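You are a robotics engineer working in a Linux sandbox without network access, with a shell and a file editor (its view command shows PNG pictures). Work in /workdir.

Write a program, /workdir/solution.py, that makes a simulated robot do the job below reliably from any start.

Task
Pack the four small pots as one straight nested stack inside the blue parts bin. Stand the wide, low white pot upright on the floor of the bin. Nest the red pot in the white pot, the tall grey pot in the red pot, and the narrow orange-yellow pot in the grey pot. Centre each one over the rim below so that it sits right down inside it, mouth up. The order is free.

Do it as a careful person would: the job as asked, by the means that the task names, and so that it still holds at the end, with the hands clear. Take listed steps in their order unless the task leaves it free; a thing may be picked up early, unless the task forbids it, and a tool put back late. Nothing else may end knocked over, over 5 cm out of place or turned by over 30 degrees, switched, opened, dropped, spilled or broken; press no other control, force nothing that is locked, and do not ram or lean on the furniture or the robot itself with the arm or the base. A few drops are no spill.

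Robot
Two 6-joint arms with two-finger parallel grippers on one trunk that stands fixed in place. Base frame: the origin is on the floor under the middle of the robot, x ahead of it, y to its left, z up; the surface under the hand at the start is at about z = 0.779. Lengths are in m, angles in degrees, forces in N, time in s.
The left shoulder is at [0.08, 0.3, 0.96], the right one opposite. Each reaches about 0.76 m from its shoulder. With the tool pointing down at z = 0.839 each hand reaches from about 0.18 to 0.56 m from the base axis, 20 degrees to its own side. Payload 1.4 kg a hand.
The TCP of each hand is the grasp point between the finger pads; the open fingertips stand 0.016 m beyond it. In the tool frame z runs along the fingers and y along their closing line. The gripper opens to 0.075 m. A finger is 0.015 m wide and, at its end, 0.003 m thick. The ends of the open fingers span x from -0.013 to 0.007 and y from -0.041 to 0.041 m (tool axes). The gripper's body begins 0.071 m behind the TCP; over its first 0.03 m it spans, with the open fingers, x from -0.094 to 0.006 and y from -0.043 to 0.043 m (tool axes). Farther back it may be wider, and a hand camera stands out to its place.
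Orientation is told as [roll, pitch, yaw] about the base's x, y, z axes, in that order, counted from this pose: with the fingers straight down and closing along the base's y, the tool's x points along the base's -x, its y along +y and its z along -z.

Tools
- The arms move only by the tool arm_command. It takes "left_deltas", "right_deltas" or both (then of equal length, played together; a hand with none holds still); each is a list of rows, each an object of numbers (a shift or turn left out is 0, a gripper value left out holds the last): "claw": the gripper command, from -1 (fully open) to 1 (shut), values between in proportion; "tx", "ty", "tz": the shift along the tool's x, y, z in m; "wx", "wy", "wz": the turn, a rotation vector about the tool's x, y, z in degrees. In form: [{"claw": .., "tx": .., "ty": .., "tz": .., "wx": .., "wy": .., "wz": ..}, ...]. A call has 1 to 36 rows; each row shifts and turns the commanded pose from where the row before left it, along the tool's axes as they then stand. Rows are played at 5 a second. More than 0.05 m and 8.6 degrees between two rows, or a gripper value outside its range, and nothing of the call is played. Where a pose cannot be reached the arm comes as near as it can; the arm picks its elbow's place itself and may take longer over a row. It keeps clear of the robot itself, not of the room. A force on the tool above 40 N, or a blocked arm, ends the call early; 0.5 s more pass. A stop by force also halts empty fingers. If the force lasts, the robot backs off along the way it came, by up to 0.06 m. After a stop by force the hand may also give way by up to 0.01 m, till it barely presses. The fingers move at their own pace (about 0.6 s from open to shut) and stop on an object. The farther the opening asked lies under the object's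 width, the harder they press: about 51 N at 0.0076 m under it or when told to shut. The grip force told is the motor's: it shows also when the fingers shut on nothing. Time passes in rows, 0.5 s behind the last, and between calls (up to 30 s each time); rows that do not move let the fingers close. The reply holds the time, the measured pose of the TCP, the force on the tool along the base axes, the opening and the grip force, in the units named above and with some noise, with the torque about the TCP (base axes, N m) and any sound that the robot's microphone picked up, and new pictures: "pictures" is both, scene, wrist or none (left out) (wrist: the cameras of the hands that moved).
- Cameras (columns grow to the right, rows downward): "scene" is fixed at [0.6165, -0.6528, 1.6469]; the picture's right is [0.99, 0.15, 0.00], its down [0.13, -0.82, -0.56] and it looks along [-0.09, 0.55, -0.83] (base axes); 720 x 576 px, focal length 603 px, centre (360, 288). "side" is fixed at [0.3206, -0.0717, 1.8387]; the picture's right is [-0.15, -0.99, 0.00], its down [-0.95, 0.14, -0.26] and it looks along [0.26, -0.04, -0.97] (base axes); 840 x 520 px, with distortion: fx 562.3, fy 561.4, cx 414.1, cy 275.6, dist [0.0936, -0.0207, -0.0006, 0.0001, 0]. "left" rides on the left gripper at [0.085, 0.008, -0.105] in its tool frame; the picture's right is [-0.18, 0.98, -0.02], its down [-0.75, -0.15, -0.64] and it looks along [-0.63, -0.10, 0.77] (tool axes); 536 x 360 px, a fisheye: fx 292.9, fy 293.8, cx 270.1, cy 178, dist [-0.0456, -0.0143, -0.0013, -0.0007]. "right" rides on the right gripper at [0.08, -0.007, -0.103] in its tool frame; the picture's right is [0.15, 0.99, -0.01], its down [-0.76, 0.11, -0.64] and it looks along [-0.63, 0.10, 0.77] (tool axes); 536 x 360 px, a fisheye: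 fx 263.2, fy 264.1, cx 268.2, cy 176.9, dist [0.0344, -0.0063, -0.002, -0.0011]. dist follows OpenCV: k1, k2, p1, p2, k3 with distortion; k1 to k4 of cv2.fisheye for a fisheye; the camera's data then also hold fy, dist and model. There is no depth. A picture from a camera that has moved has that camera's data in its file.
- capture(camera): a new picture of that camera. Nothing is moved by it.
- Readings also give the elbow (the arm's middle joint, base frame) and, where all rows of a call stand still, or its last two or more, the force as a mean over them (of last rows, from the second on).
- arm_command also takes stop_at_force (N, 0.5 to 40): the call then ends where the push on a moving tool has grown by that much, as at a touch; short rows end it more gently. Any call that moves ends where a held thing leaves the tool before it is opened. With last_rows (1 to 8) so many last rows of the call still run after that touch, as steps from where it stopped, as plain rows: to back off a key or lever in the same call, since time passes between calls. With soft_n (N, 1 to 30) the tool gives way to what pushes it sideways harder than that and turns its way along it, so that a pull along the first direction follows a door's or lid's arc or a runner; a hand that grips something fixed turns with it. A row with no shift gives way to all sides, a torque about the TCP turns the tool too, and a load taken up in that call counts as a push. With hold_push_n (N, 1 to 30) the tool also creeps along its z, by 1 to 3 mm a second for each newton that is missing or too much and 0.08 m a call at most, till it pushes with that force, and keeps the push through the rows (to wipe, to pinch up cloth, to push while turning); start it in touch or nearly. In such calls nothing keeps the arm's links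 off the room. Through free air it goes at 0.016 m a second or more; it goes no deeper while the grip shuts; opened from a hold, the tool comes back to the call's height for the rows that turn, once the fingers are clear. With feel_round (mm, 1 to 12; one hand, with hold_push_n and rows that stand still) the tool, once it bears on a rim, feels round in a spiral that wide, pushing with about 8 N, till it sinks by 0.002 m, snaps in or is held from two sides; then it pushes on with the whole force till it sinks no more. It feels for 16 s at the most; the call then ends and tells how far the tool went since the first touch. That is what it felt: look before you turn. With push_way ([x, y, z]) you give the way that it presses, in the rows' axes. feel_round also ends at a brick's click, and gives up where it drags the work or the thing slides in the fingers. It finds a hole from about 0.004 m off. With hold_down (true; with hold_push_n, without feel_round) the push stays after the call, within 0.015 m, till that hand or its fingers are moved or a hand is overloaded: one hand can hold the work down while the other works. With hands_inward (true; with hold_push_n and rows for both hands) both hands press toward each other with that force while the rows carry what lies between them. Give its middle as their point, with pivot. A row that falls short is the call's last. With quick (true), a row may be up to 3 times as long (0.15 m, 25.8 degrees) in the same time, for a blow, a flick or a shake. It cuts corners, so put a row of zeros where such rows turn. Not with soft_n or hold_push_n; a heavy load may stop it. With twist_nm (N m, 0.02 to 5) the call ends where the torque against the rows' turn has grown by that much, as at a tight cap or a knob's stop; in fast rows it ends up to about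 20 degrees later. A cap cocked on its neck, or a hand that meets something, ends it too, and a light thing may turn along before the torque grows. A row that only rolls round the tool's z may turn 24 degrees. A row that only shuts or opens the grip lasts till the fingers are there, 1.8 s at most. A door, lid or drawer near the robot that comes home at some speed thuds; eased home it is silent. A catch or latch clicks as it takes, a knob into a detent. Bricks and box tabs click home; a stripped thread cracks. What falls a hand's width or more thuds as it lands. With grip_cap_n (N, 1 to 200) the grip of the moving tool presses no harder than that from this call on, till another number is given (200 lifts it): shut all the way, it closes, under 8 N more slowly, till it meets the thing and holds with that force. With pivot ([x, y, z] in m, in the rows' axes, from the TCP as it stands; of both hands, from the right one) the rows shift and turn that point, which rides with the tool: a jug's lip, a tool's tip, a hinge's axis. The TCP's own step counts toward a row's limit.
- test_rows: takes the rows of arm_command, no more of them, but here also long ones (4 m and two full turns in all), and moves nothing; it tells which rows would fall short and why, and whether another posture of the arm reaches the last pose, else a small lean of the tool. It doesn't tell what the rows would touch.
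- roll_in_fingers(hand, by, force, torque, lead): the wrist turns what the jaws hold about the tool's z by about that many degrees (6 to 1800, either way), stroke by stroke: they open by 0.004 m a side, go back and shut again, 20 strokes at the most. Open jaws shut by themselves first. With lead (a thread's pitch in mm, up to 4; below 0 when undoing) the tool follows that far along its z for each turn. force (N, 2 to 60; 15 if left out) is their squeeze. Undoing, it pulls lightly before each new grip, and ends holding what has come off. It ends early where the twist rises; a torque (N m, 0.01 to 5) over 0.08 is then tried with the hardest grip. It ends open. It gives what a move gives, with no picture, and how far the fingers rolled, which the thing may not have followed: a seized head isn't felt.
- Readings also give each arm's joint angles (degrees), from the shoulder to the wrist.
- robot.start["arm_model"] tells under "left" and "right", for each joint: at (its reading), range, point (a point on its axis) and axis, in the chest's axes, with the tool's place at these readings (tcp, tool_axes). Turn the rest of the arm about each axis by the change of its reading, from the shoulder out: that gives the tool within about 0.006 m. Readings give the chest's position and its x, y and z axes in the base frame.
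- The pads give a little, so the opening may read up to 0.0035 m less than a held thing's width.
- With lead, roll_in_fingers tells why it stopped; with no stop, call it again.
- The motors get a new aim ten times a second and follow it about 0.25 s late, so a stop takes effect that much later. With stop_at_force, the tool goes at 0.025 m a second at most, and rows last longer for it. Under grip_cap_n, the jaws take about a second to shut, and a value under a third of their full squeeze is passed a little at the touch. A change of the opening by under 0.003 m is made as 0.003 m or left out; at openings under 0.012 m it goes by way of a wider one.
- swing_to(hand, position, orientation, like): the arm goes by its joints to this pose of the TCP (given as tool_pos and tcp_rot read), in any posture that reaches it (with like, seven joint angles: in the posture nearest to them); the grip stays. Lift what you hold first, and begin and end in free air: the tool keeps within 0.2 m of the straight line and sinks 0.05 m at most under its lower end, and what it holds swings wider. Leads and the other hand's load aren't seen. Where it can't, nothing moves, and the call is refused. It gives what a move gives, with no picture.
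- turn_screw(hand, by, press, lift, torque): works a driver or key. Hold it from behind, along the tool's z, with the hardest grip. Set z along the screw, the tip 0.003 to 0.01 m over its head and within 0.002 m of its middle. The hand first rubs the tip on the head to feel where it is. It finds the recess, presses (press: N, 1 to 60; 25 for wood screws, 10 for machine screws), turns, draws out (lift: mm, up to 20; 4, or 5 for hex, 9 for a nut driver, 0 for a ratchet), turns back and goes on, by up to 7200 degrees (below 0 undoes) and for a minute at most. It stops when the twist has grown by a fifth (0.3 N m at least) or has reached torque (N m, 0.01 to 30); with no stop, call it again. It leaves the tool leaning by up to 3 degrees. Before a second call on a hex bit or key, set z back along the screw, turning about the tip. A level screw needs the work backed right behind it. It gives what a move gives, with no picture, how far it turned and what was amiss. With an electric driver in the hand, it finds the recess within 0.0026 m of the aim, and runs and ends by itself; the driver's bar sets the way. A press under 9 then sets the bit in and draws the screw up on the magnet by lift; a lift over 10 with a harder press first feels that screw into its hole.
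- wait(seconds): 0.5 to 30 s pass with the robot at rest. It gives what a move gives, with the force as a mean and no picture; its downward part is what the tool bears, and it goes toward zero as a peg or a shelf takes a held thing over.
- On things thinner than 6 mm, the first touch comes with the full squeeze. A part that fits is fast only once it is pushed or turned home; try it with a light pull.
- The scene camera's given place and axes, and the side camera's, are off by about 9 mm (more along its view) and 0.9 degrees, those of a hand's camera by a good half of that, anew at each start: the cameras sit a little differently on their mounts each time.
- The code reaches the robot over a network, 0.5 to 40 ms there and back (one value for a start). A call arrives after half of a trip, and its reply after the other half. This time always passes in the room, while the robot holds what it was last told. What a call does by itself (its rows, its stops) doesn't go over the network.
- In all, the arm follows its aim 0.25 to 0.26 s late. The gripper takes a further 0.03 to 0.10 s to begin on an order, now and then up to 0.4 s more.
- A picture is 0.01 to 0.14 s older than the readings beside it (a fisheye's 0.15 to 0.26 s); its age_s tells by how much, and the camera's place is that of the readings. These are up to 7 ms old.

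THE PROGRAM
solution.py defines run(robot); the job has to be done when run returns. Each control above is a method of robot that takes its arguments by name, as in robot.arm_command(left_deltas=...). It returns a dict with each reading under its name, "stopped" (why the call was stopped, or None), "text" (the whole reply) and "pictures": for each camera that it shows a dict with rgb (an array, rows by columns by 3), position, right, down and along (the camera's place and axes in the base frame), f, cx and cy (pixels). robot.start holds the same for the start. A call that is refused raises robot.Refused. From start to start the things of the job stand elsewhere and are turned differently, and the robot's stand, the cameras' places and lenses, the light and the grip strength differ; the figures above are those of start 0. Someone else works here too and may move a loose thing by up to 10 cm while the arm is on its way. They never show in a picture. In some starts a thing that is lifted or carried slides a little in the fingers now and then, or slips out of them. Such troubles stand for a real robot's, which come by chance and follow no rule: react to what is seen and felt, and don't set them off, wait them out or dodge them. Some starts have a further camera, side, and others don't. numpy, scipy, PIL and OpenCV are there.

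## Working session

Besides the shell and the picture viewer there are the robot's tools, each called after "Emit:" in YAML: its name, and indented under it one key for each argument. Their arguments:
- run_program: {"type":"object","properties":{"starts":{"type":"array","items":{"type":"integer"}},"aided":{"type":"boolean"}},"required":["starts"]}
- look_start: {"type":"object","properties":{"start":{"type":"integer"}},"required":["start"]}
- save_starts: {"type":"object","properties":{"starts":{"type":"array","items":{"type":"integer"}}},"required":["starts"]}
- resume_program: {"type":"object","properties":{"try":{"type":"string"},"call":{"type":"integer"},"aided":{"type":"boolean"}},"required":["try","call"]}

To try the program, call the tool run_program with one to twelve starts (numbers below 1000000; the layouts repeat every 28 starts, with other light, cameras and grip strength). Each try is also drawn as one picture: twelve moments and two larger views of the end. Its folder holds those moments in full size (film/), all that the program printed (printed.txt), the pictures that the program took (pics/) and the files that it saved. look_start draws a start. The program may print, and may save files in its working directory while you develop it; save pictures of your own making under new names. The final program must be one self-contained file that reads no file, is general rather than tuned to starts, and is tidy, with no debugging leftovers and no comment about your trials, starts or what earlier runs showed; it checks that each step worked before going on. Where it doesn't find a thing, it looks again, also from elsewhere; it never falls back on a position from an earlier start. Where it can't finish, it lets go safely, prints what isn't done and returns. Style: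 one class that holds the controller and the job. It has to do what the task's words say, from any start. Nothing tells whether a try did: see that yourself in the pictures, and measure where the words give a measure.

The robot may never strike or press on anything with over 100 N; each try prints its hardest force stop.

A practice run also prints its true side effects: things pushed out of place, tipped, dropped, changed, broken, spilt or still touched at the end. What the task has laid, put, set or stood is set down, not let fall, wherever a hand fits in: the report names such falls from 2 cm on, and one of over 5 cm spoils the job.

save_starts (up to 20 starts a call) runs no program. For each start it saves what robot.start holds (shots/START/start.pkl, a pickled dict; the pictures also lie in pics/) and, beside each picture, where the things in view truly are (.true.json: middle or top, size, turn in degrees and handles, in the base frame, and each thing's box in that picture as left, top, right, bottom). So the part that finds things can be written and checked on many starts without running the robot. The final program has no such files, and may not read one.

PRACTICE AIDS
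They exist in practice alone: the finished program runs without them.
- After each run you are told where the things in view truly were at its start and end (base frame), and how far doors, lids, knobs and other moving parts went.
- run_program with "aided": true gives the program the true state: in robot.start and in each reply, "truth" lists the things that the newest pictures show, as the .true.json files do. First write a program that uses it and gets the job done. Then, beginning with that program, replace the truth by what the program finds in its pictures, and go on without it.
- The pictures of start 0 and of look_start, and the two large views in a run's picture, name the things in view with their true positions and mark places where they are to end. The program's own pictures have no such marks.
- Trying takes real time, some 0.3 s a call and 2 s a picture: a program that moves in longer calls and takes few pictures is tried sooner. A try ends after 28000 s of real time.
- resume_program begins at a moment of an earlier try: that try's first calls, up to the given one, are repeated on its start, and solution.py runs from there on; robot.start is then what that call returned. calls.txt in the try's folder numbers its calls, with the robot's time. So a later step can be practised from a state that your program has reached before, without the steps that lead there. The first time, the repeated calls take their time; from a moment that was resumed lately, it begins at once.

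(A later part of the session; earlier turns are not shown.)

View /workdir/v/m0.jpg

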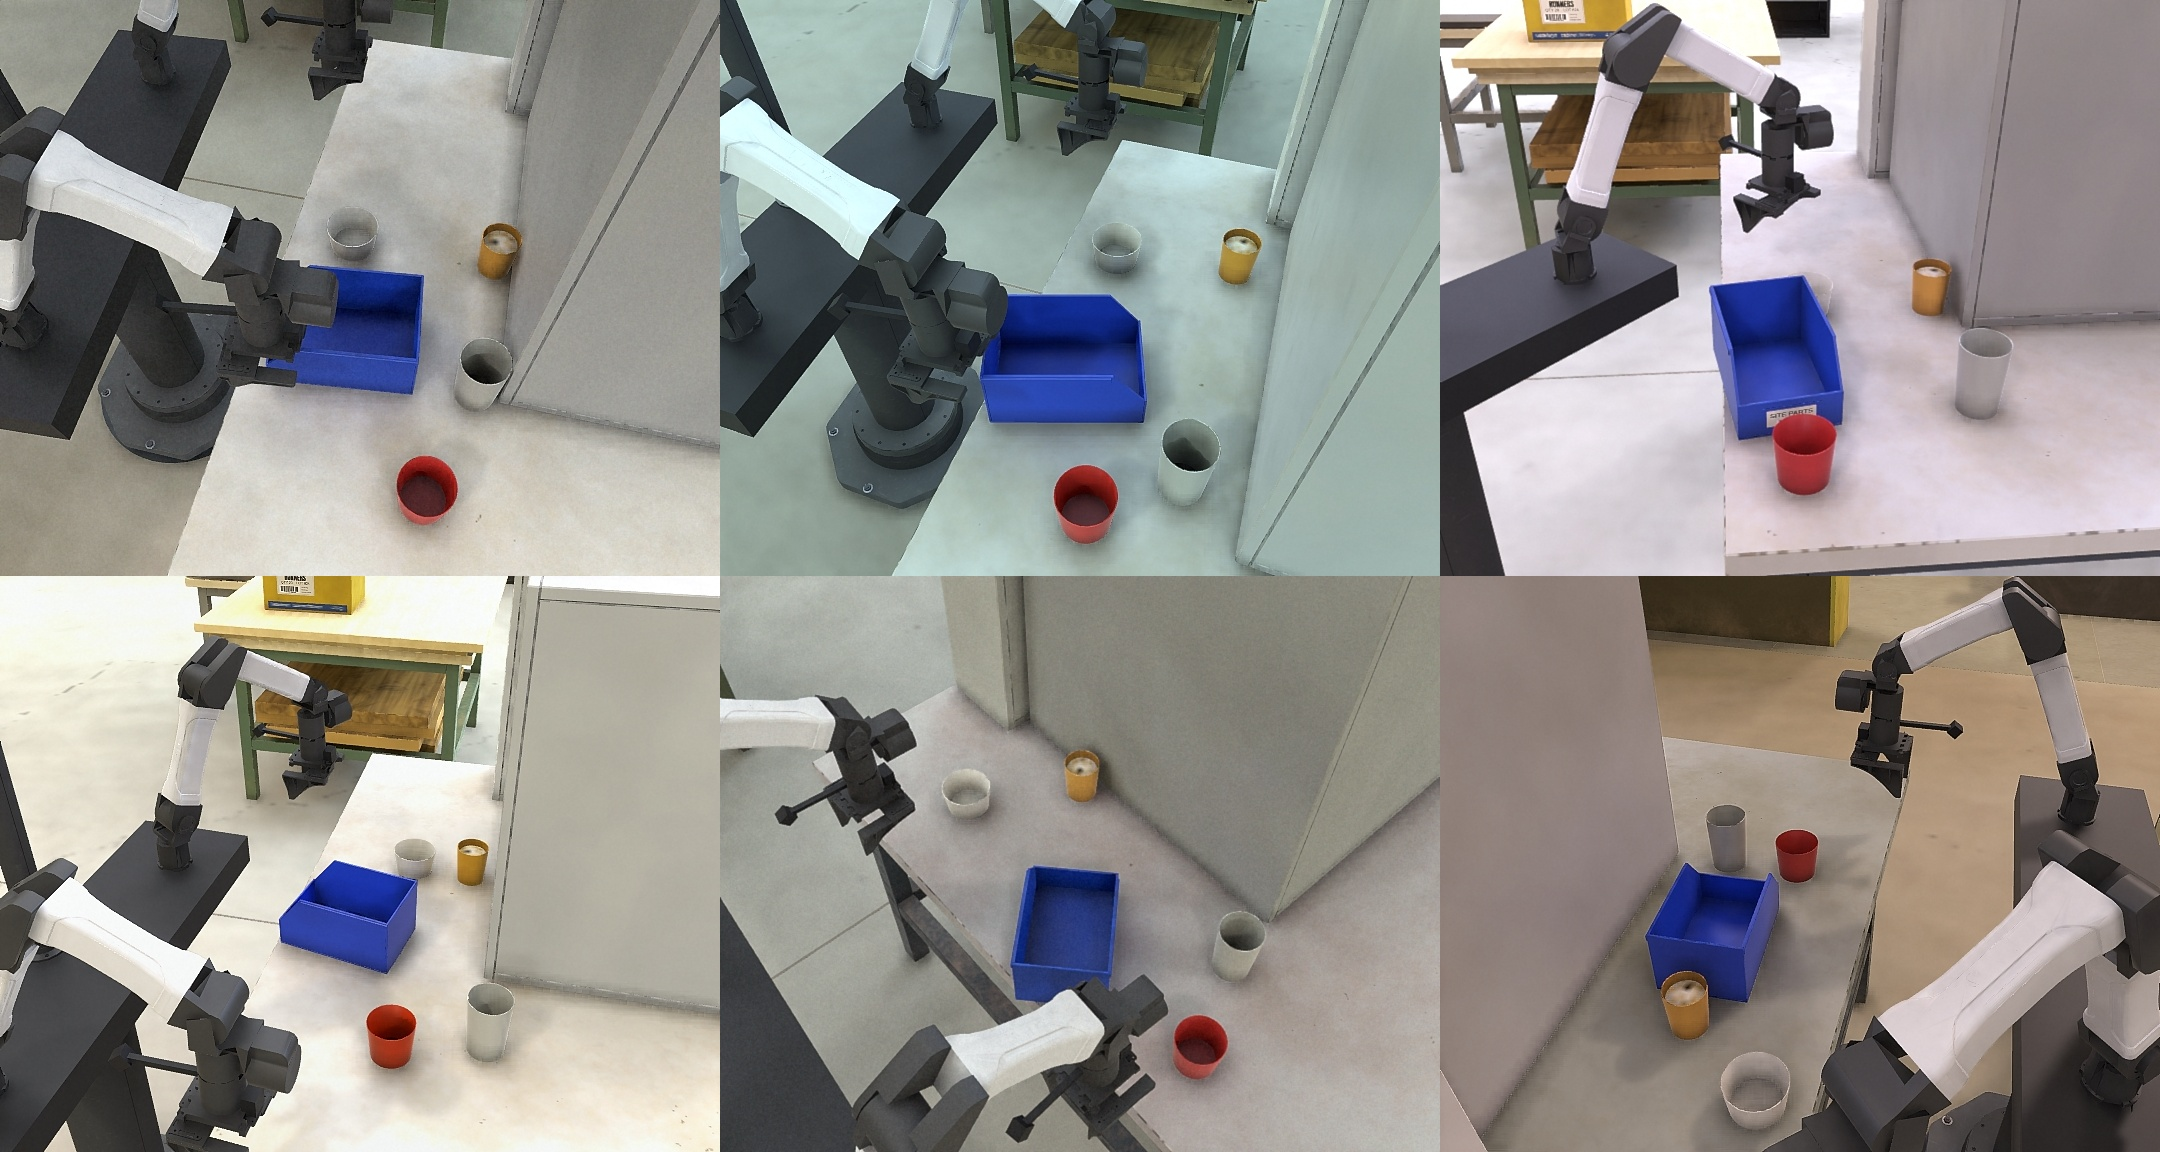

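View /workdir/v/m1.jpg

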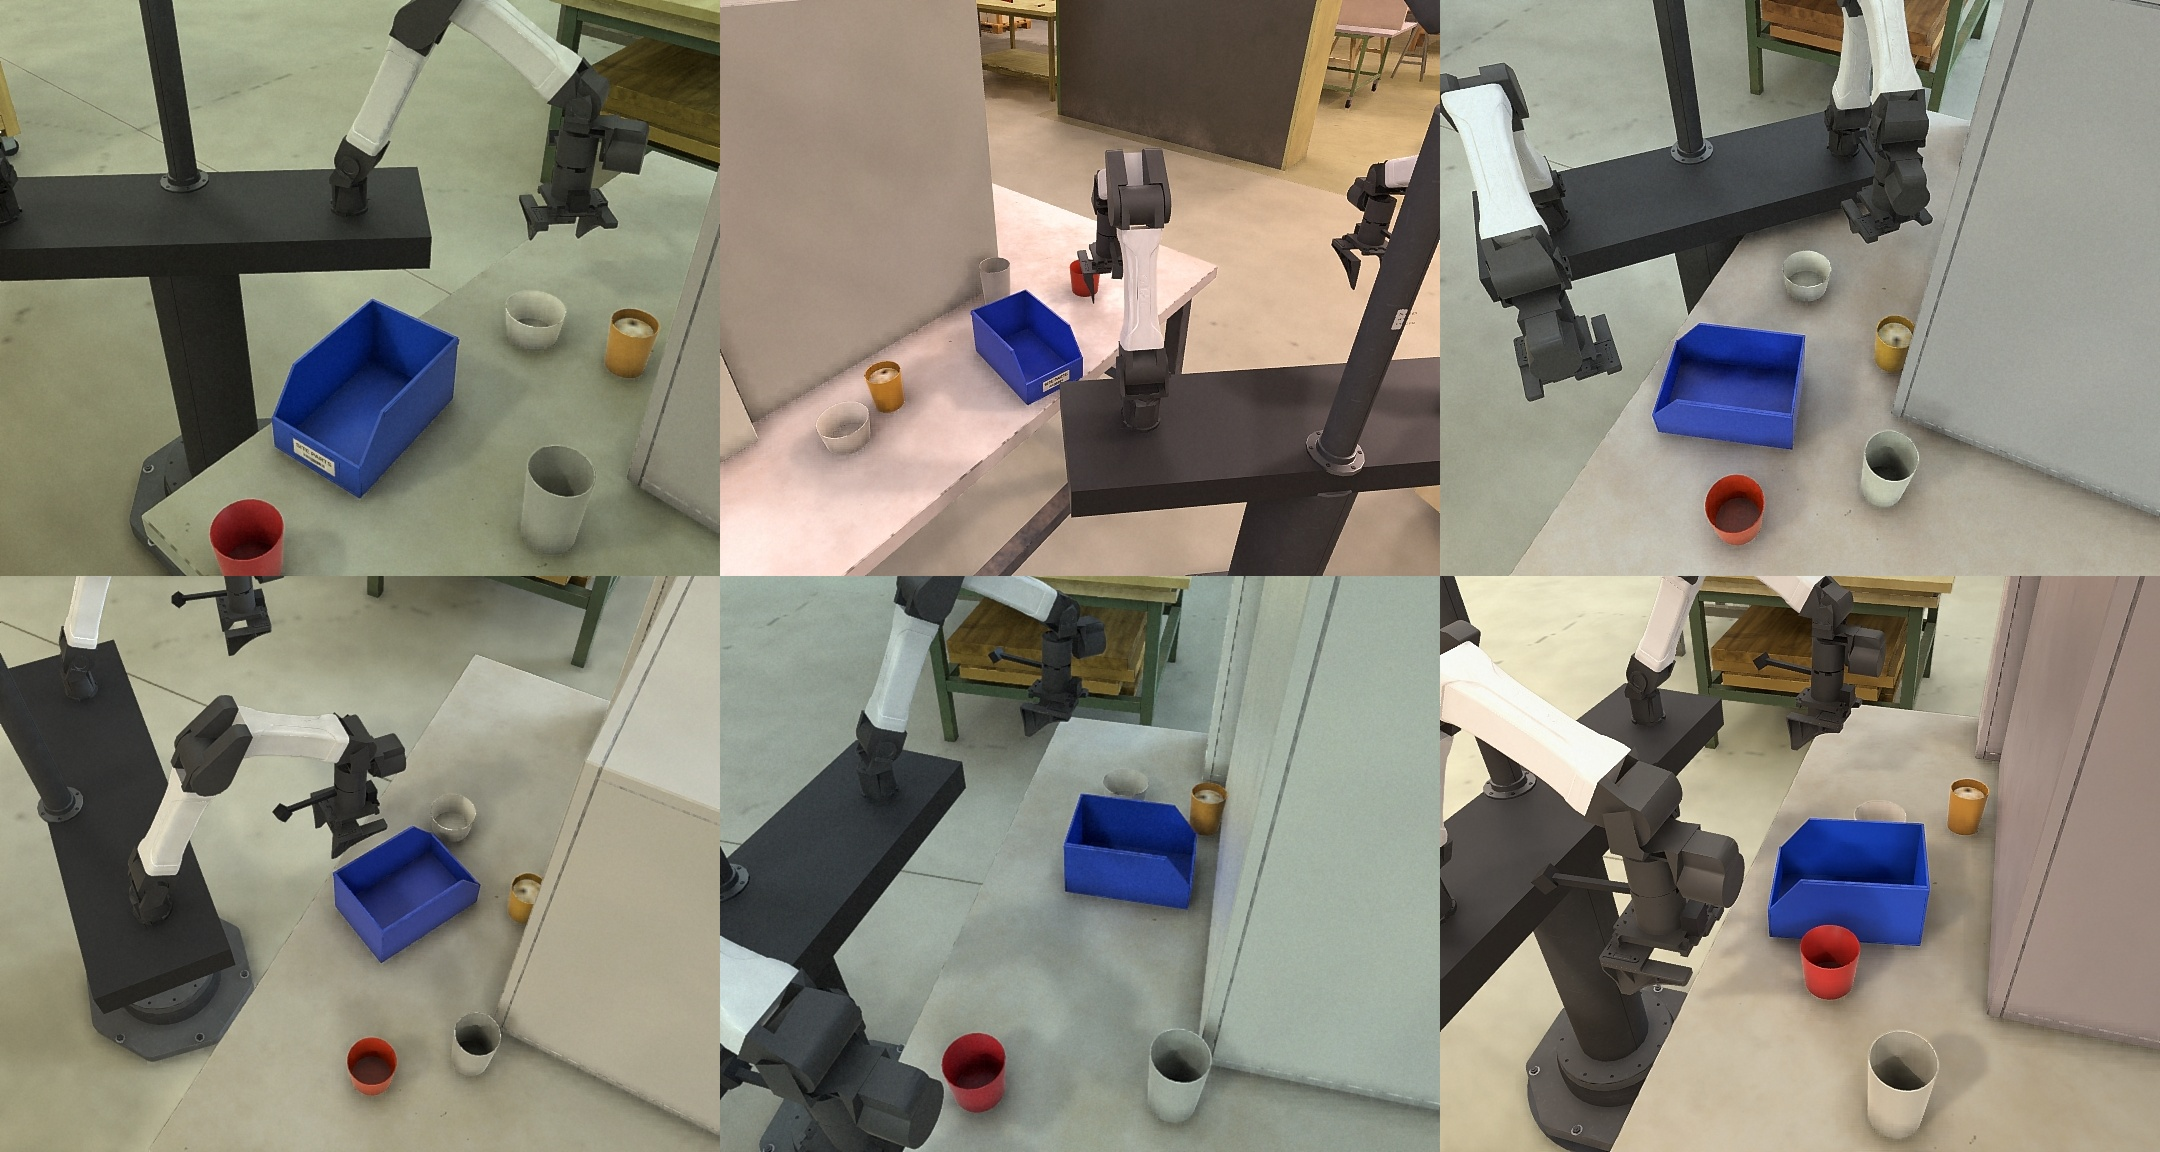

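View /workdir/v/m2.jpg

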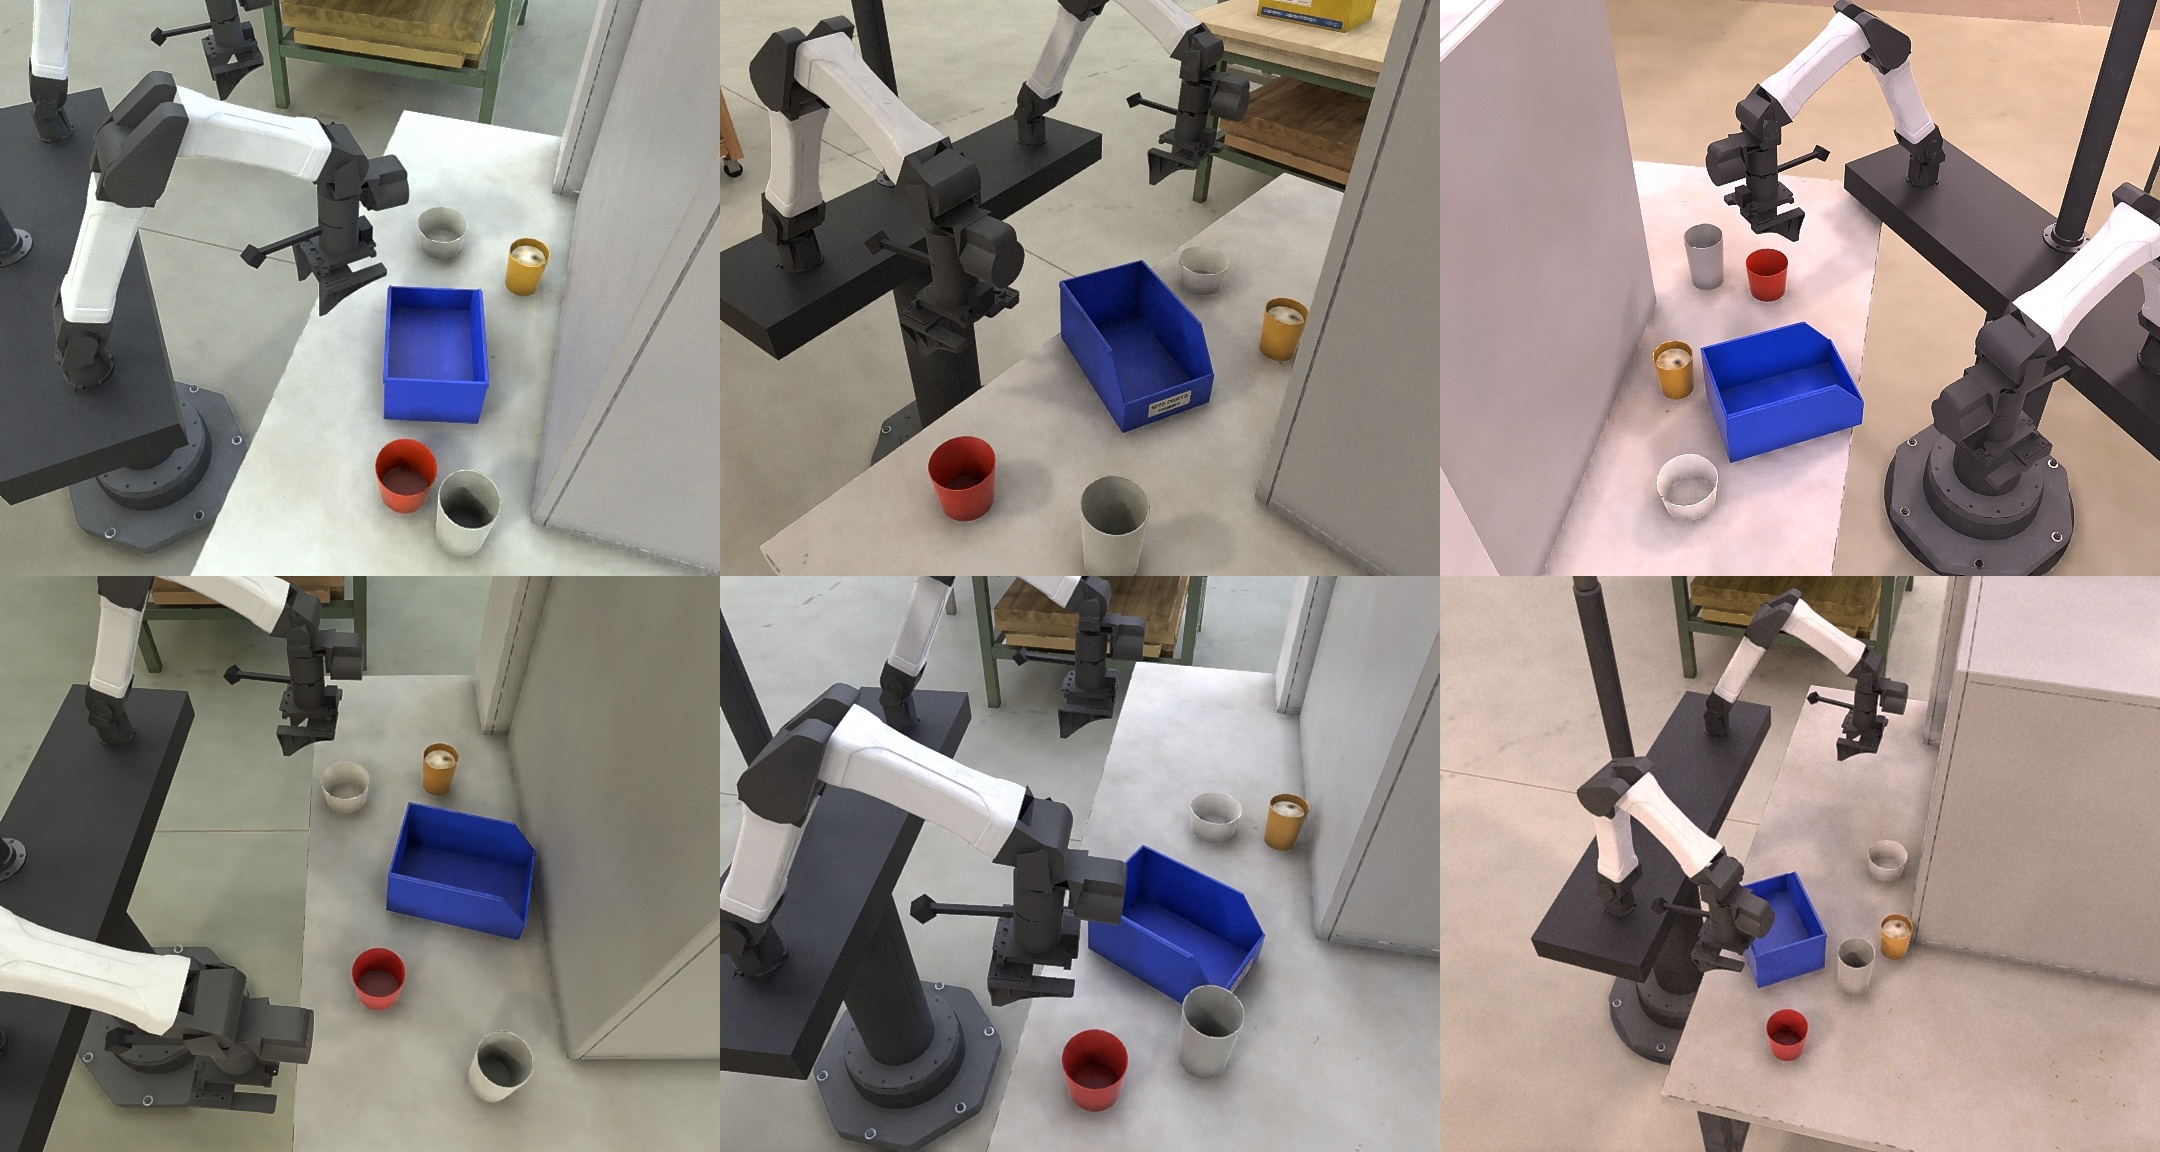

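Emit:
save_starts:
  starts: [18,19,20,21,22,23,24,25,26,27,28,29,43,44,1016,50015]

```text
shots/18: start.pkl, pics/000_scene.true.json, pics/000_right.true.json, pics/000_left.true.json, pics/000_side.true.json
shots/19: start.pkl, pics/000_scene.true.json, pics/000_right.true.json, pics/000_left.true.json, pics/000_side.true.json
shots/20: start.pkl, pics/000_scene.true.json, pics/000_right.true.json, pics/000_left.true.json, pics/000_side.true.json
shots/21: start.pkl, pics/000_scene.true.json, pics/000_right.true.json, pics/000_left.true.json, pics/000_side.true.json
shots/22: start.pkl, pics/000_scene.true.json, pics/000_right.true.json, pics/000_left.true.json, pics/000_side.true.json
shots/23: start.pkl, pics/000_scene.true.json, pics/000_right.true.json, pics/000_left.true.json, pics/000_side.true.json
shots/24: start.pkl, pics/000_scene.true.json, pics/000_right.true.json, pics/000_left.true.json, pics/000_side.true.json
shots/25: start.pkl, pics/000_scene.true.json, pics/000_right.true.json, pics/000_left.true.json, pics/000_side.true.json
shots/26: start.pkl, pics/000_scene.true.json, pics/000_right.true.json, pics/000_left.true.json, pics/000_side.true.json
shots/27: start.pkl, pics/000_scene.true.json, pics/000_right.true.json, pics/000_left.true.json, pics/000_side.true.json
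shots/28: start.pkl, pics/000_scene.true.json, pics/000_right.true.json, pics/000_left.true.json, pics/000_side.true.json
shots/29: start.pkl, pics/000_scene.true.json, pics/000_right.true.json, pics/000_left.true.json, pics/000_side.true.json
shots/43: start.pkl, pics/000_scene.true.json, pics/000_right.true.json, pics/000_left.true.json, pics/000_side.true.json
shots/44: start.pkl, pics/000_scene.true.json, pics/000_right.true.json, pics/000_left.true.json, pics/000_side.true.json
shots/1016: start.pkl, pics/000_scene.true.json, pics/000_right.true.json, pics/000_left.true.json, pics/000_side.true.json
shots/50015: start.pkl, pics/000_scene.true.json, pics/000_right.true.json, pics/000_left.true.json, pics/000_side.true.json
```

```bash
cd /workdir; cat > show.py <<'E'
import json,pickle,sys,glob,os,numpy as np
N={'oil pot':'W','spare pot':'R','brush jar':'G','resin pot':'O','tote':'B'}
for s in sorted(int(x) for x in os.listdir('shots')):
    T={}
    for f in glob.glob(f'shots/{s}/pics/*.true.json'):
        for o in json.load(open(f))['things']: T[o['name']]=o
    d=pickle.load(open(f'shots/{s}/start.pkl','rb'))
    out=f"{s:3d} {'S' if 'side' in d['pictures'] else '-'} z0={d['left_tool_pos'][2]:.2f},{d['right_tool_pos'][2]:.2f} "
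    for n,k in N.items():
        o=T[n]; c=o.get('centre',o.get('top'))
        out+=f"{k}({c[0]:.2f},{c[1]:+.2f}) {np.hypot(c[0]-.06,c[1]-.3):.2f}/{np.hypot(c[0]-.06,c[1]+.3):.2f} "
    print(out,T['tote']['yaw'],[n for n in T if n not in N and n!='parts bin'], T['oil pot']['size'][0],T['resin pot']['size'][0])
E
python3 show.py
```

```text
  0 S z0=0.89,0.88 W(0.51,-0.00) 0.54/0.54 R(0.68,-0.43) 0.96/0.63 G(0.74,-0.26) 0.88/0.68 O(0.76,-0.01) 0.77/0.76 B(0.53,-0.21) 0.70/0.48  -87.0 [] 0.09 0.066
  1 S z0=0.89,0.89 W(0.55,+0.09) 0.54/0.63 R(0.65,-0.39) 0.91/0.60 G(0.76,-0.30) 0.92/0.70 O(0.77,+0.12) 0.73/0.83 B(0.56,-0.19) 0.70/0.51  108.0 [] 0.09 0.066
  2 S z0=0.89,0.88 W(0.35,+0.55) 0.39/0.90 R(0.60,+0.23) 0.55/0.76 G(0.70,+0.50) 0.68/1.03 O(0.51,+0.69) 0.60/1.09 B(0.45,+0.35) 0.39/0.76  53.0 [] 0.09 0.066
  3 S z0=0.89,0.88 W(0.51,+0.53) 0.50/0.94 R(0.59,+0.00) 0.61/0.61 G(0.73,+0.05) 0.72/0.76 O(0.63,+0.53) 0.62/1.00 B(0.43,+0.27) 0.38/0.68  -99.0 [] 0.09 0.066
  4 S z0=0.89,0.88 W(0.63,+0.32) 0.57/0.84 R(0.62,-0.33) 0.84/0.56 G(0.78,-0.24) 0.90/0.72 O(0.82,+0.21) 0.76/0.91 B(0.59,-0.04) 0.63/0.59  136.0 [] 0.09 0.066
  5 S z0=0.89,0.88 W(0.49,+0.38) 0.44/0.81 R(0.56,-0.11) 0.65/0.54 G(0.70,-0.10) 0.75/0.67 O(0.62,+0.28) 0.56/0.81 B(0.63,+0.12) 0.60/0.71  3.0 [] 0.09 0.066
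  6 S z0=0.89,0.88 W(0.33,+0.57) 0.38/0.91 R(0.71,+0.17) 0.67/0.81 G(0.68,+0.52) 0.66/1.03 O(0.40,+0.69) 0.52/1.05 B(0.50,+0.31) 0.44/0.75  50.0 [] 0.09 0.066
  7 S z0=0.89,0.88 W(0.14,+0.83) 0.53/1.13 R(0.59,+0.34) 0.54/0.83 G(0.56,+0.56) 0.56/0.99 O(0.23,+0.77) 0.50/1.08 B(0.32,+0.49) 0.32/0.83  -59.0 [] 0.09 0.066
  8 S z0=0.88,0.88 W(0.31,+0.11) 0.32/0.48 R(0.68,-0.14) 0.77/0.64 G(0.71,+0.07) 0.69/0.75 O(0.52,+0.19) 0.47/0.67 B(0.50,-0.09) 0.59/0.48  -30.0 [] 0.09 0.066
  9 S z0=0.88,0.88 W(0.66,-0.31) 0.86/0.60 R(0.31,-0.72) 1.05/0.48 G(0.47,-0.75) 1.13/0.61 O(0.70,-0.54) 1.05/0.68 B(0.50,-0.44) 0.86/0.46  102.0 [] 0.09 0.066
 10 S z0=0.88,0.88 W(0.47,+0.51) 0.47/0.91 R(0.47,-0.14) 0.60/0.43 G(0.71,-0.08) 0.75/0.69 O(0.64,+0.49) 0.61/0.98 B(0.54,+0.32) 0.48/0.78  97.0 [] 0.09 0.066
 11 S z0=0.89,0.88 W(0.59,+0.17) 0.54/0.71 R(0.60,-0.17) 0.71/0.56 G(0.73,-0.33) 0.92/0.67 O(0.72,+0.26) 0.66/0.87 B(0.58,-0.02) 0.61/0.59  -76.0 [] 0.09 0.066
 12 S z0=0.89,0.88 W(0.67,-0.20) 0.79/0.62 R(0.42,-0.60) 0.97/0.47 G(0.47,-0.68) 1.06/0.56 O(0.76,-0.34) 0.95/0.70 B(0.55,-0.42) 0.87/0.50  155.0 [] 0.09 0.066
 13 S z0=0.89,0.88 W(0.57,+0.16) 0.53/0.69 R(0.55,-0.43) 0.88/0.51 G(0.74,-0.39) 0.97/0.69 O(0.76,+0.07) 0.73/0.79 B(0.59,-0.11) 0.67/0.56  60.0 [] 0.09 0.066
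 14 S z0=0.89,0.88 W(0.79,+0.06) 0.77/0.82 R(0.46,-0.27) 0.69/0.40 G(0.54,-0.36) 0.81/0.48 O(0.71,-0.15) 0.79/0.67 B(0.59,-0.01) 0.61/0.60  -103.0 [] 0.09 0.066
 15 S z0=0.89,0.88 W(0.51,+0.24) 0.45/0.70 R(0.60,-0.14) 0.69/0.56 G(0.77,-0.26) 0.90/0.71 O(0.68,+0.29) 0.62/0.86 B(0.72,+0.06) 0.71/0.76  81.0 [] 0.09 0.066
 16 S z0=0.89,0.88 W(0.69,+0.13) 0.65/0.76 R(0.53,-0.39) 0.83/0.48 G(0.66,-0.34) 0.88/0.61 O(0.81,+0.11) 0.77/0.85 B(0.62,-0.17) 0.73/0.58  59.0 [] 0.09 0.066
 17 S z0=0.88,0.88 W(0.57,+0.02) 0.58/0.61 R(0.48,-0.48) 0.88/0.46 G(0.57,-0.30) 0.79/0.51 O(0.63,-0.19) 0.76/0.58 B(0.38,-0.24) 0.62/0.33  -143.0 [] 0.09 0.066
 18 S z0=0.89,0.88 W(0.63,-0.02) 0.66/0.64 R(0.42,-0.54) 0.91/0.43 G(0.59,-0.60) 1.04/0.61 O(0.70,-0.19) 0.80/0.65 B(0.47,-0.30) 0.72/0.41  87.0 [] 0.09 0.066
 19 S z0=0.89,0.88 W(0.62,+0.27) 0.56/0.80 R(0.62,-0.41) 0.91/0.58 G(0.72,-0.12) 0.78/0.68 O(0.73,-0.01) 0.74/0.73 B(0.54,-0.08) 0.61/0.52  -8.0 [] 0.09 0.066
 20 S z0=0.89,0.88 W(0.56,+0.28) 0.50/0.77 R(0.61,-0.30) 0.82/0.55 G(0.68,-0.15) 0.77/0.64 O(0.75,+0.26) 0.69/0.89 B(0.75,+0.05) 0.73/0.77  20.0 [] 0.09 0.066
 21 S z0=0.88,0.88 W(0.70,+0.34) 0.65/0.91 R(0.75,-0.28) 0.90/0.69 G(0.76,-0.16) 0.84/0.72 O(0.79,+0.20) 0.74/0.88 B(0.55,-0.01) 0.58/0.57  -11.0 [] 0.09 0.066
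 22 S z0=0.89,0.88 W(0.36,+0.74) 0.53/1.08 R(0.56,+0.20) 0.51/0.71 G(0.69,+0.45) 0.64/0.98 O(0.57,+0.65) 0.62/1.08 B(0.49,+0.43) 0.45/0.85  39.0 [] 0.09 0.066
 23 S z0=0.89,0.88 W(0.62,-0.33) 0.84/0.56 R(0.27,-0.66) 0.98/0.42 G(0.44,-0.69) 1.06/0.54 O(0.69,-0.42) 0.96/0.64 B(0.37,-0.47) 0.83/0.35  150.0 [] 0.09 0.066
 24 S z0=0.89,0.88 W(0.59,+0.36) 0.53/0.84 R(0.52,-0.17) 0.65/0.48 G(0.75,-0.09) 0.80/0.72 O(0.81,+0.15) 0.77/0.88 B(0.58,+0.02) 0.59/0.61  -95.0 [] 0.09 0.066
 25 S z0=0.88,0.88 W(0.20,+0.74) 0.46/1.05 R(0.48,+0.26) 0.43/0.70 G(0.69,+0.44) 0.64/0.97 O(0.34,+0.77) 0.55/1.11 B(0.40,+0.48) 0.38/0.85  108.0 [] 0.09 0.066
 26 S z0=0.89,0.88 W(0.58,+0.17) 0.54/0.70 R(0.61,-0.54) 1.00/0.59 G(0.77,-0.29) 0.92/0.71 O(0.77,-0.02) 0.77/0.76 B(0.55,-0.17) 0.68/0.51  120.0 [] 0.09 0.066
 27 S z0=0.89,0.88 W(0.61,+0.19) 0.56/0.74 R(0.66,-0.28) 0.83/0.60 G(0.77,-0.16) 0.85/0.72 O(0.81,+0.31) 0.75/0.96 B(0.61,+0.00) 0.63/0.63  -70.0 [] 0.09 0.066
 28 S z0=0.89,0.88 W(0.51,-0.00) 0.54/0.54 R(0.68,-0.43) 0.96/0.63 G(0.74,-0.26) 0.88/0.68 O(0.76,-0.01) 0.77/0.76 B(0.53,-0.21) 0.70/0.48  -87.0 [] 0.09 0.066
 29 S z0=0.89,0.89 W(0.55,+0.09) 0.54/0.63 R(0.65,-0.39) 0.91/0.60 G(0.76,-0.30) 0.92/0.70 O(0.77,+0.12) 0.73/0.83 B(0.56,-0.19) 0.70/0.51  108.0 [] 0.09 0.066
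 43 S z0=0.89,0.88 W(0.51,+0.24) 0.45/0.70 R(0.60,-0.14) 0.69/0.56 G(0.77,-0.26) 0.90/0.71 O(0.68,+0.29) 0.62/0.86 B(0.72,+0.06) 0.71/0.76  81.0 [] 0.09 0.066
 44 S z0=0.88,0.88 W(0.69,+0.13) 0.65/0.76 R(0.53,-0.39) 0.83/0.48 G(0.66,-0.34) 0.88/0.61 O(0.81,+0.11) 0.77/0.85 B(0.62,-0.17) 0.73/0.58  59.0 [] 0.09 0.066
1016 S z0=0.88,0.88 W(0.31,+0.11) 0.32/0.48 R(0.68,-0.14) 0.77/0.64 G(0.71,+0.07) 0.69/0.75 O(0.52,+0.19) 0.47/0.67 B(0.50,-0.09) 0.59/0.48  -30.0 [] 0.09 0.066
50015 S z0=0.89,0.88 W(0.14,+0.83) 0.53/1.13 R(0.59,+0.34) 0.54/0.83 G(0.56,+0.56) 0.56/0.99 O(0.23,+0.77) 0.50/1.08 B(0.32,+0.49) 0.32/0.83  -59.0 [] 0.09 0.066
```

```bash
cd /workdir; mkdir -p exp; cat > exp/lib.py <<'E'
import numpy as np, pickle, time
from scipy.spatial.transform import Rotation as Rot
R0=np.diag([-1.,1.,-1.])
def rpy2R(r): return Rot.from_euler('xyz',r,degrees=True).as_matrix()@R0
def R2rpy(R): return Rot.from_matrix(R@R0).as_euler('xyz',degrees=True)
def Rz(a): return Rot.from_euler('z',a,degrees=True).as_matrix()
def Ry(a): return Rot.from_euler('y',a,degrees=True).as_matrix()
def Rx(a): return Rot.from_euler('x',a,degrees=True).as_matrix()
def ori(az,tilt,roll=0): return Rz(az)@Ry(-tilt)@R0@Rz(roll)
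class X:
    def __init__(s,robot):
        s.r=robot; s.last=dict(robot.start); s.log=[('start',robot.start)]
        s.cmd={h:s.pose(h) for h in('left','right')}
    def pose(s,h): return np.array(s.last[h+'_tool_pos']),rpy2R(s.last[h+'_tcp_rot'])
    def rec(s,tag,r):
        s.last.update(r); d=dict(s.last); d.pop('arm_model',None); d['cmd']=dict(s.cmd); d['pictures']=r.get('pictures',{}); s.log.append((tag,d)); return r
    def say(s,h,tag=''):
        p,R=s.pose(h); c,C=s.cmd[h]; L=s.last
        print(tag,h,'t',L['clock'],'p',p,'err',np.round((p-c)*1000,1),np.round(Rot.from_matrix(R@C.T).as_rotvec(degrees=True),1),'q',L[h+'_joint angles'],'F',L[h+'_wrist_force'],'w',L[h+'_width'],L[h+'_gripper_force'],L['stopped'])
    def move(s,h,p,R=None,step=.03,ang=7,claw=None,hold=0,tag='',**k):
        c,C=s.cmd[h]; p=np.array(p,float); R=C if R is None else R
        w=Rot.from_matrix(C.T@R).as_rotvec(degrees=True)
        n=max(1,int(np.ceil(max(np.linalg.norm(p-c)/step,np.linalg.norm(w)/ang))))
        rows=[];Q=C
        for i in range(n):
            t=Q.T@(p-c)/n
            rows.append(dict(tx=t[0],ty=t[1],tz=t[2],wx=w[0]/n,wy=w[1]/n,wz=w[2]/n)); Q=Q@Rot.from_rotvec(w/n,degrees=True).as_matrix()
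        rows=[{a:float(b) for a,b in r.items()} for r in rows]+[{'tx':0.}]*hold
        if claw is not None: rows[0]['claw']=claw
        s.cmd[h]=(p,R)
        for i in range(0,len(rows),36):
            r=s.rec(tag,s.r.arm_command(**{h+'_deltas':rows[i:i+36]},**k))
            if r['stopped']: print(r['text']); break
        s.say(h,tag); return r
    def claw(s,h,v,**k):
        r=s.rec('claw',s.r.arm_command(**{h+'_deltas':[{'claw':v},{'tx':0.},{'tx':0.}]},**k)); s.say(h,'claw %.2f'%v); return r
    def cap(s,*cams,tag=''):
        for c in cams: r=s.rec(tag,s.r.capture(camera=c))
        return r
    def save(s): pickle.dump(s.log,open('log.pkl','wb'))
E
cat > exp/e1.py <<'E'
def run(robot):
    x=X(robot)
    try:
        print([a for a in dir(robot) if not a.startswith('_')])
        t=time.process_time(); a=np.random.rand(1000,1000); [np.sin(a) for i in range(20)]; print('cpu',time.process_time()-t)
        import os; print(os.cpu_count())
        for h in('left','right'):
            x.move(h,x.cmd[h][0]+[0,0,.15],tag='up')
        r=x.cap('left',tag='open'); print(r['text'], r.keys())
        for i in range(3): x.move('left',x.cmd['left'][0],tag='zero')
        for v in(0,.6,.8,1,-1):
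            x.claw('left',v); x.cap('left',tag='claw')
        for i in range(4): x.move('left',x.cmd['left'][0]+[0,.002,0],tag='y+2')
        for i in range(6): x.move('left',x.cmd['left'][0]+[0,-.002,0],tag='y-2')
        for i in range(4): x.move('left',x.cmd['left'][0]+[.002,0,0],tag='x+2')
        for i in range(6): x.move('left',x.cmd['left'][0]+[-.002,0,0],tag='x-2')
        for i in range(6): r=x.move('left',x.cmd['left'][0]+[0,0,-.002],tag='z-2')
        print(r['text'])
        h='right'
        x.move(h,[.62,-.42,1.27],ori(-12,90),tag='show'); x.cap('scene','side',tag='show')
        for roll in(-60,-110,50,110):
            x.move(h,[.62,-.42,1.27],ori(-12,90,roll),tag='show'); x.cap('scene',tag='show')
        x.move(h,[.62,-.42,1.27],ori(-12,90,30),claw=1,tag='show'); x.cap('scene',tag='show')
        r=robot.test_rows(right_deltas=[{'tz':.1},{'tz':.1},{'tz':.1}]); print(r)
    finally: x.save()
E
cat exp/lib.py exp/e1.py > solution.py
```

```text
(no output)
```

Emit:
run_program:
  starts: [0]
  aided: true

```text
start 0: the program ran to its end; ended at 50 s after 56 calls; force stops 0; side effects: none; picture: runs/003_start0/film.png
truly, at the start (base frame, m): oil pot middle [0.509, -0.004, 0.804], turned -132.0 degrees; tote top [0.533, -0.211, 0.783], turned -87.0 degrees; spare pot middle [0.678, -0.433, 0.814], turned 179.0 degrees; brush jar middle [0.741, -0.26, 0.834], turned 27.0 degrees; resin pot middle [0.762, -0.014, 0.819], turned -175.0 degrees; parts bin middle [0.533, -0.211, 0.837], turned -87.0 degrees
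truly, at the end (base frame, m): oil pot middle [0.509, -0.004, 0.804], turned -132.0 degrees; tote top [0.533, -0.211, 0.783], turned -87.0 degrees; spare pot middle [0.678, -0.433, 0.814], turned 179.0 degrees; brush jar middle [0.741, -0.26, 0.834], turned 27.0 degrees; resin pot middle [0.762, -0.014, 0.819], turned -175.0 degrees
298, 1.1999]
right_tool_pos: [0.3965, -0.3023, 1.0106]
right_tcp_rot: [-0.4, -0.6, 0.1]
right_wrist_force: [-4.1, 0.0, -1.2]
right_torque: [-0.01, -0.02, -0.01]
right_width: 0.075
right_gripper_force: 0.0
right_joint angles: [-0.2, 24.9, 0.0, 66.9, 87.6, 90.4, -0.2]
right_elbow: [0.1909, -0.3001, 1.1991]
left joints allow a turn about the tool's z of: [120.0, -120.0]
chest position: [-0.0001, 0.0002, 0.9601]
chest axes: [[1.0, 0.0, 0.0], [0.0, 1.0, 0.0], [0.0, 0.0, 1.0]]
show right t 34.7 p [ 0.6167 -0.4184  1.2516] err [ -3.3   1.6 -18.4] [-0.2 -0.2  0.2] q [-12.1, 15.2, 0.0, 70.1, 4.4, 89.8, -0.2] F [-5.8, 1.5, -2.8] w 0.075 0.1 None
show right t 37.2 p [ 0.6213 -0.4208  1.2425] err [  1.3  -0.8 -27.5] [0.6 0.4 0.2] q [-7.0, 15.0, 0.0, 76.8, -1.4, 94.8, -59.5] F [7.4, -1.2, 4.3] w 0.075 0.0 None
show right t 39.5 p [ 0.6224 -0.4194  1.2401] err [  2.4   0.6 -29.9] [ 0.4  0.5 -0. ] q [-6.2, 14.2, 0.0, 86.9, -10.5, 95.8, -109.6] F [8.5, -1.7, 4.0] w 0.075 0.2 None
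show right t 44.7 p [ 0.6205 -0.4193  1.2418] err [  0.5   0.7 -28.2] [-0.2  0.5  0. ] q [-16.7, 15.1, 0.0, 75.6, -0.2, 85.3, 49.7] F [2.8, -1.3, 3.1] w 0.075 0.1 None
show right t 47.0 p [ 0.6219 -0.4209  1.2405] err [  1.9  -0.9 -29.5] [0.1 0.6 0.1] q [-18.0, 14.2, 0.0, 86.7, -10.3, 83.8, 109.9] F [7.1, -1.7, 2.8] w 0.075 0.1 None
show right t 50.0 p [ 0.6169 -0.4197  1.2467] err [ -3.1   0.3 -23.3] [ 0.5 -0.6  0.4] q [-15.5, 14.7, 0.0, 73.6, 1.3, 86.1, 30.6] F [-2.7, -0.4, -1.8] w 0.0 39.0 None
{'stopped': None, 'text': 'right hand would fall short: row 1, 2, 3 (row 1: the arm is stretched; short by 0.01 m and 0.0 degrees; no clear posture reaches the last pose from here)', 'right hand would fall short': 'row 1, 2, 3 (row 1: the arm is stretched; short by 0.01 m and 0.0 degrees; no clear posture reaches the last pose from here)', 'truth': [{'name': 'oil pot', 'centre': [0.509, -0.004, 0.804], 'size': [0.09, 0.086, 0.05], 'yaw': -132.0, 'tilt': 0, 'foot_top_z': [0.779, 0.83]}, {'name': 'tote', 'top': [0.533, -0.211, 0.783], 'size': [0.134, 0.212], 'yaw': -87.0}, {'name': 'spare pot', 'centre': [0.678, -0.433, 0.814], 'size': [0.08, 0.076, 0.07], 'yaw': 179.0, 'tilt': 0, 'foot_top_z': [0.779, 0.849]}, {'name': 'brush jar', 'centre': [0.741, -0.26, 0.834], 'size': [0.074, 0.07, 0.11], 'yaw': 27.0, 'tilt': 0, 'foot_top_z': [0.779, 0.889]}, {'name': 'resin pot', 'centre': [0.762, -0.014, 0.819], 'size': [0.066, 0.063, 0.08], 'yaw': -175.0, 'tilt': 0, 'foot_top_z': [0.779, 0.859]}], 'pictures': {}}
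```

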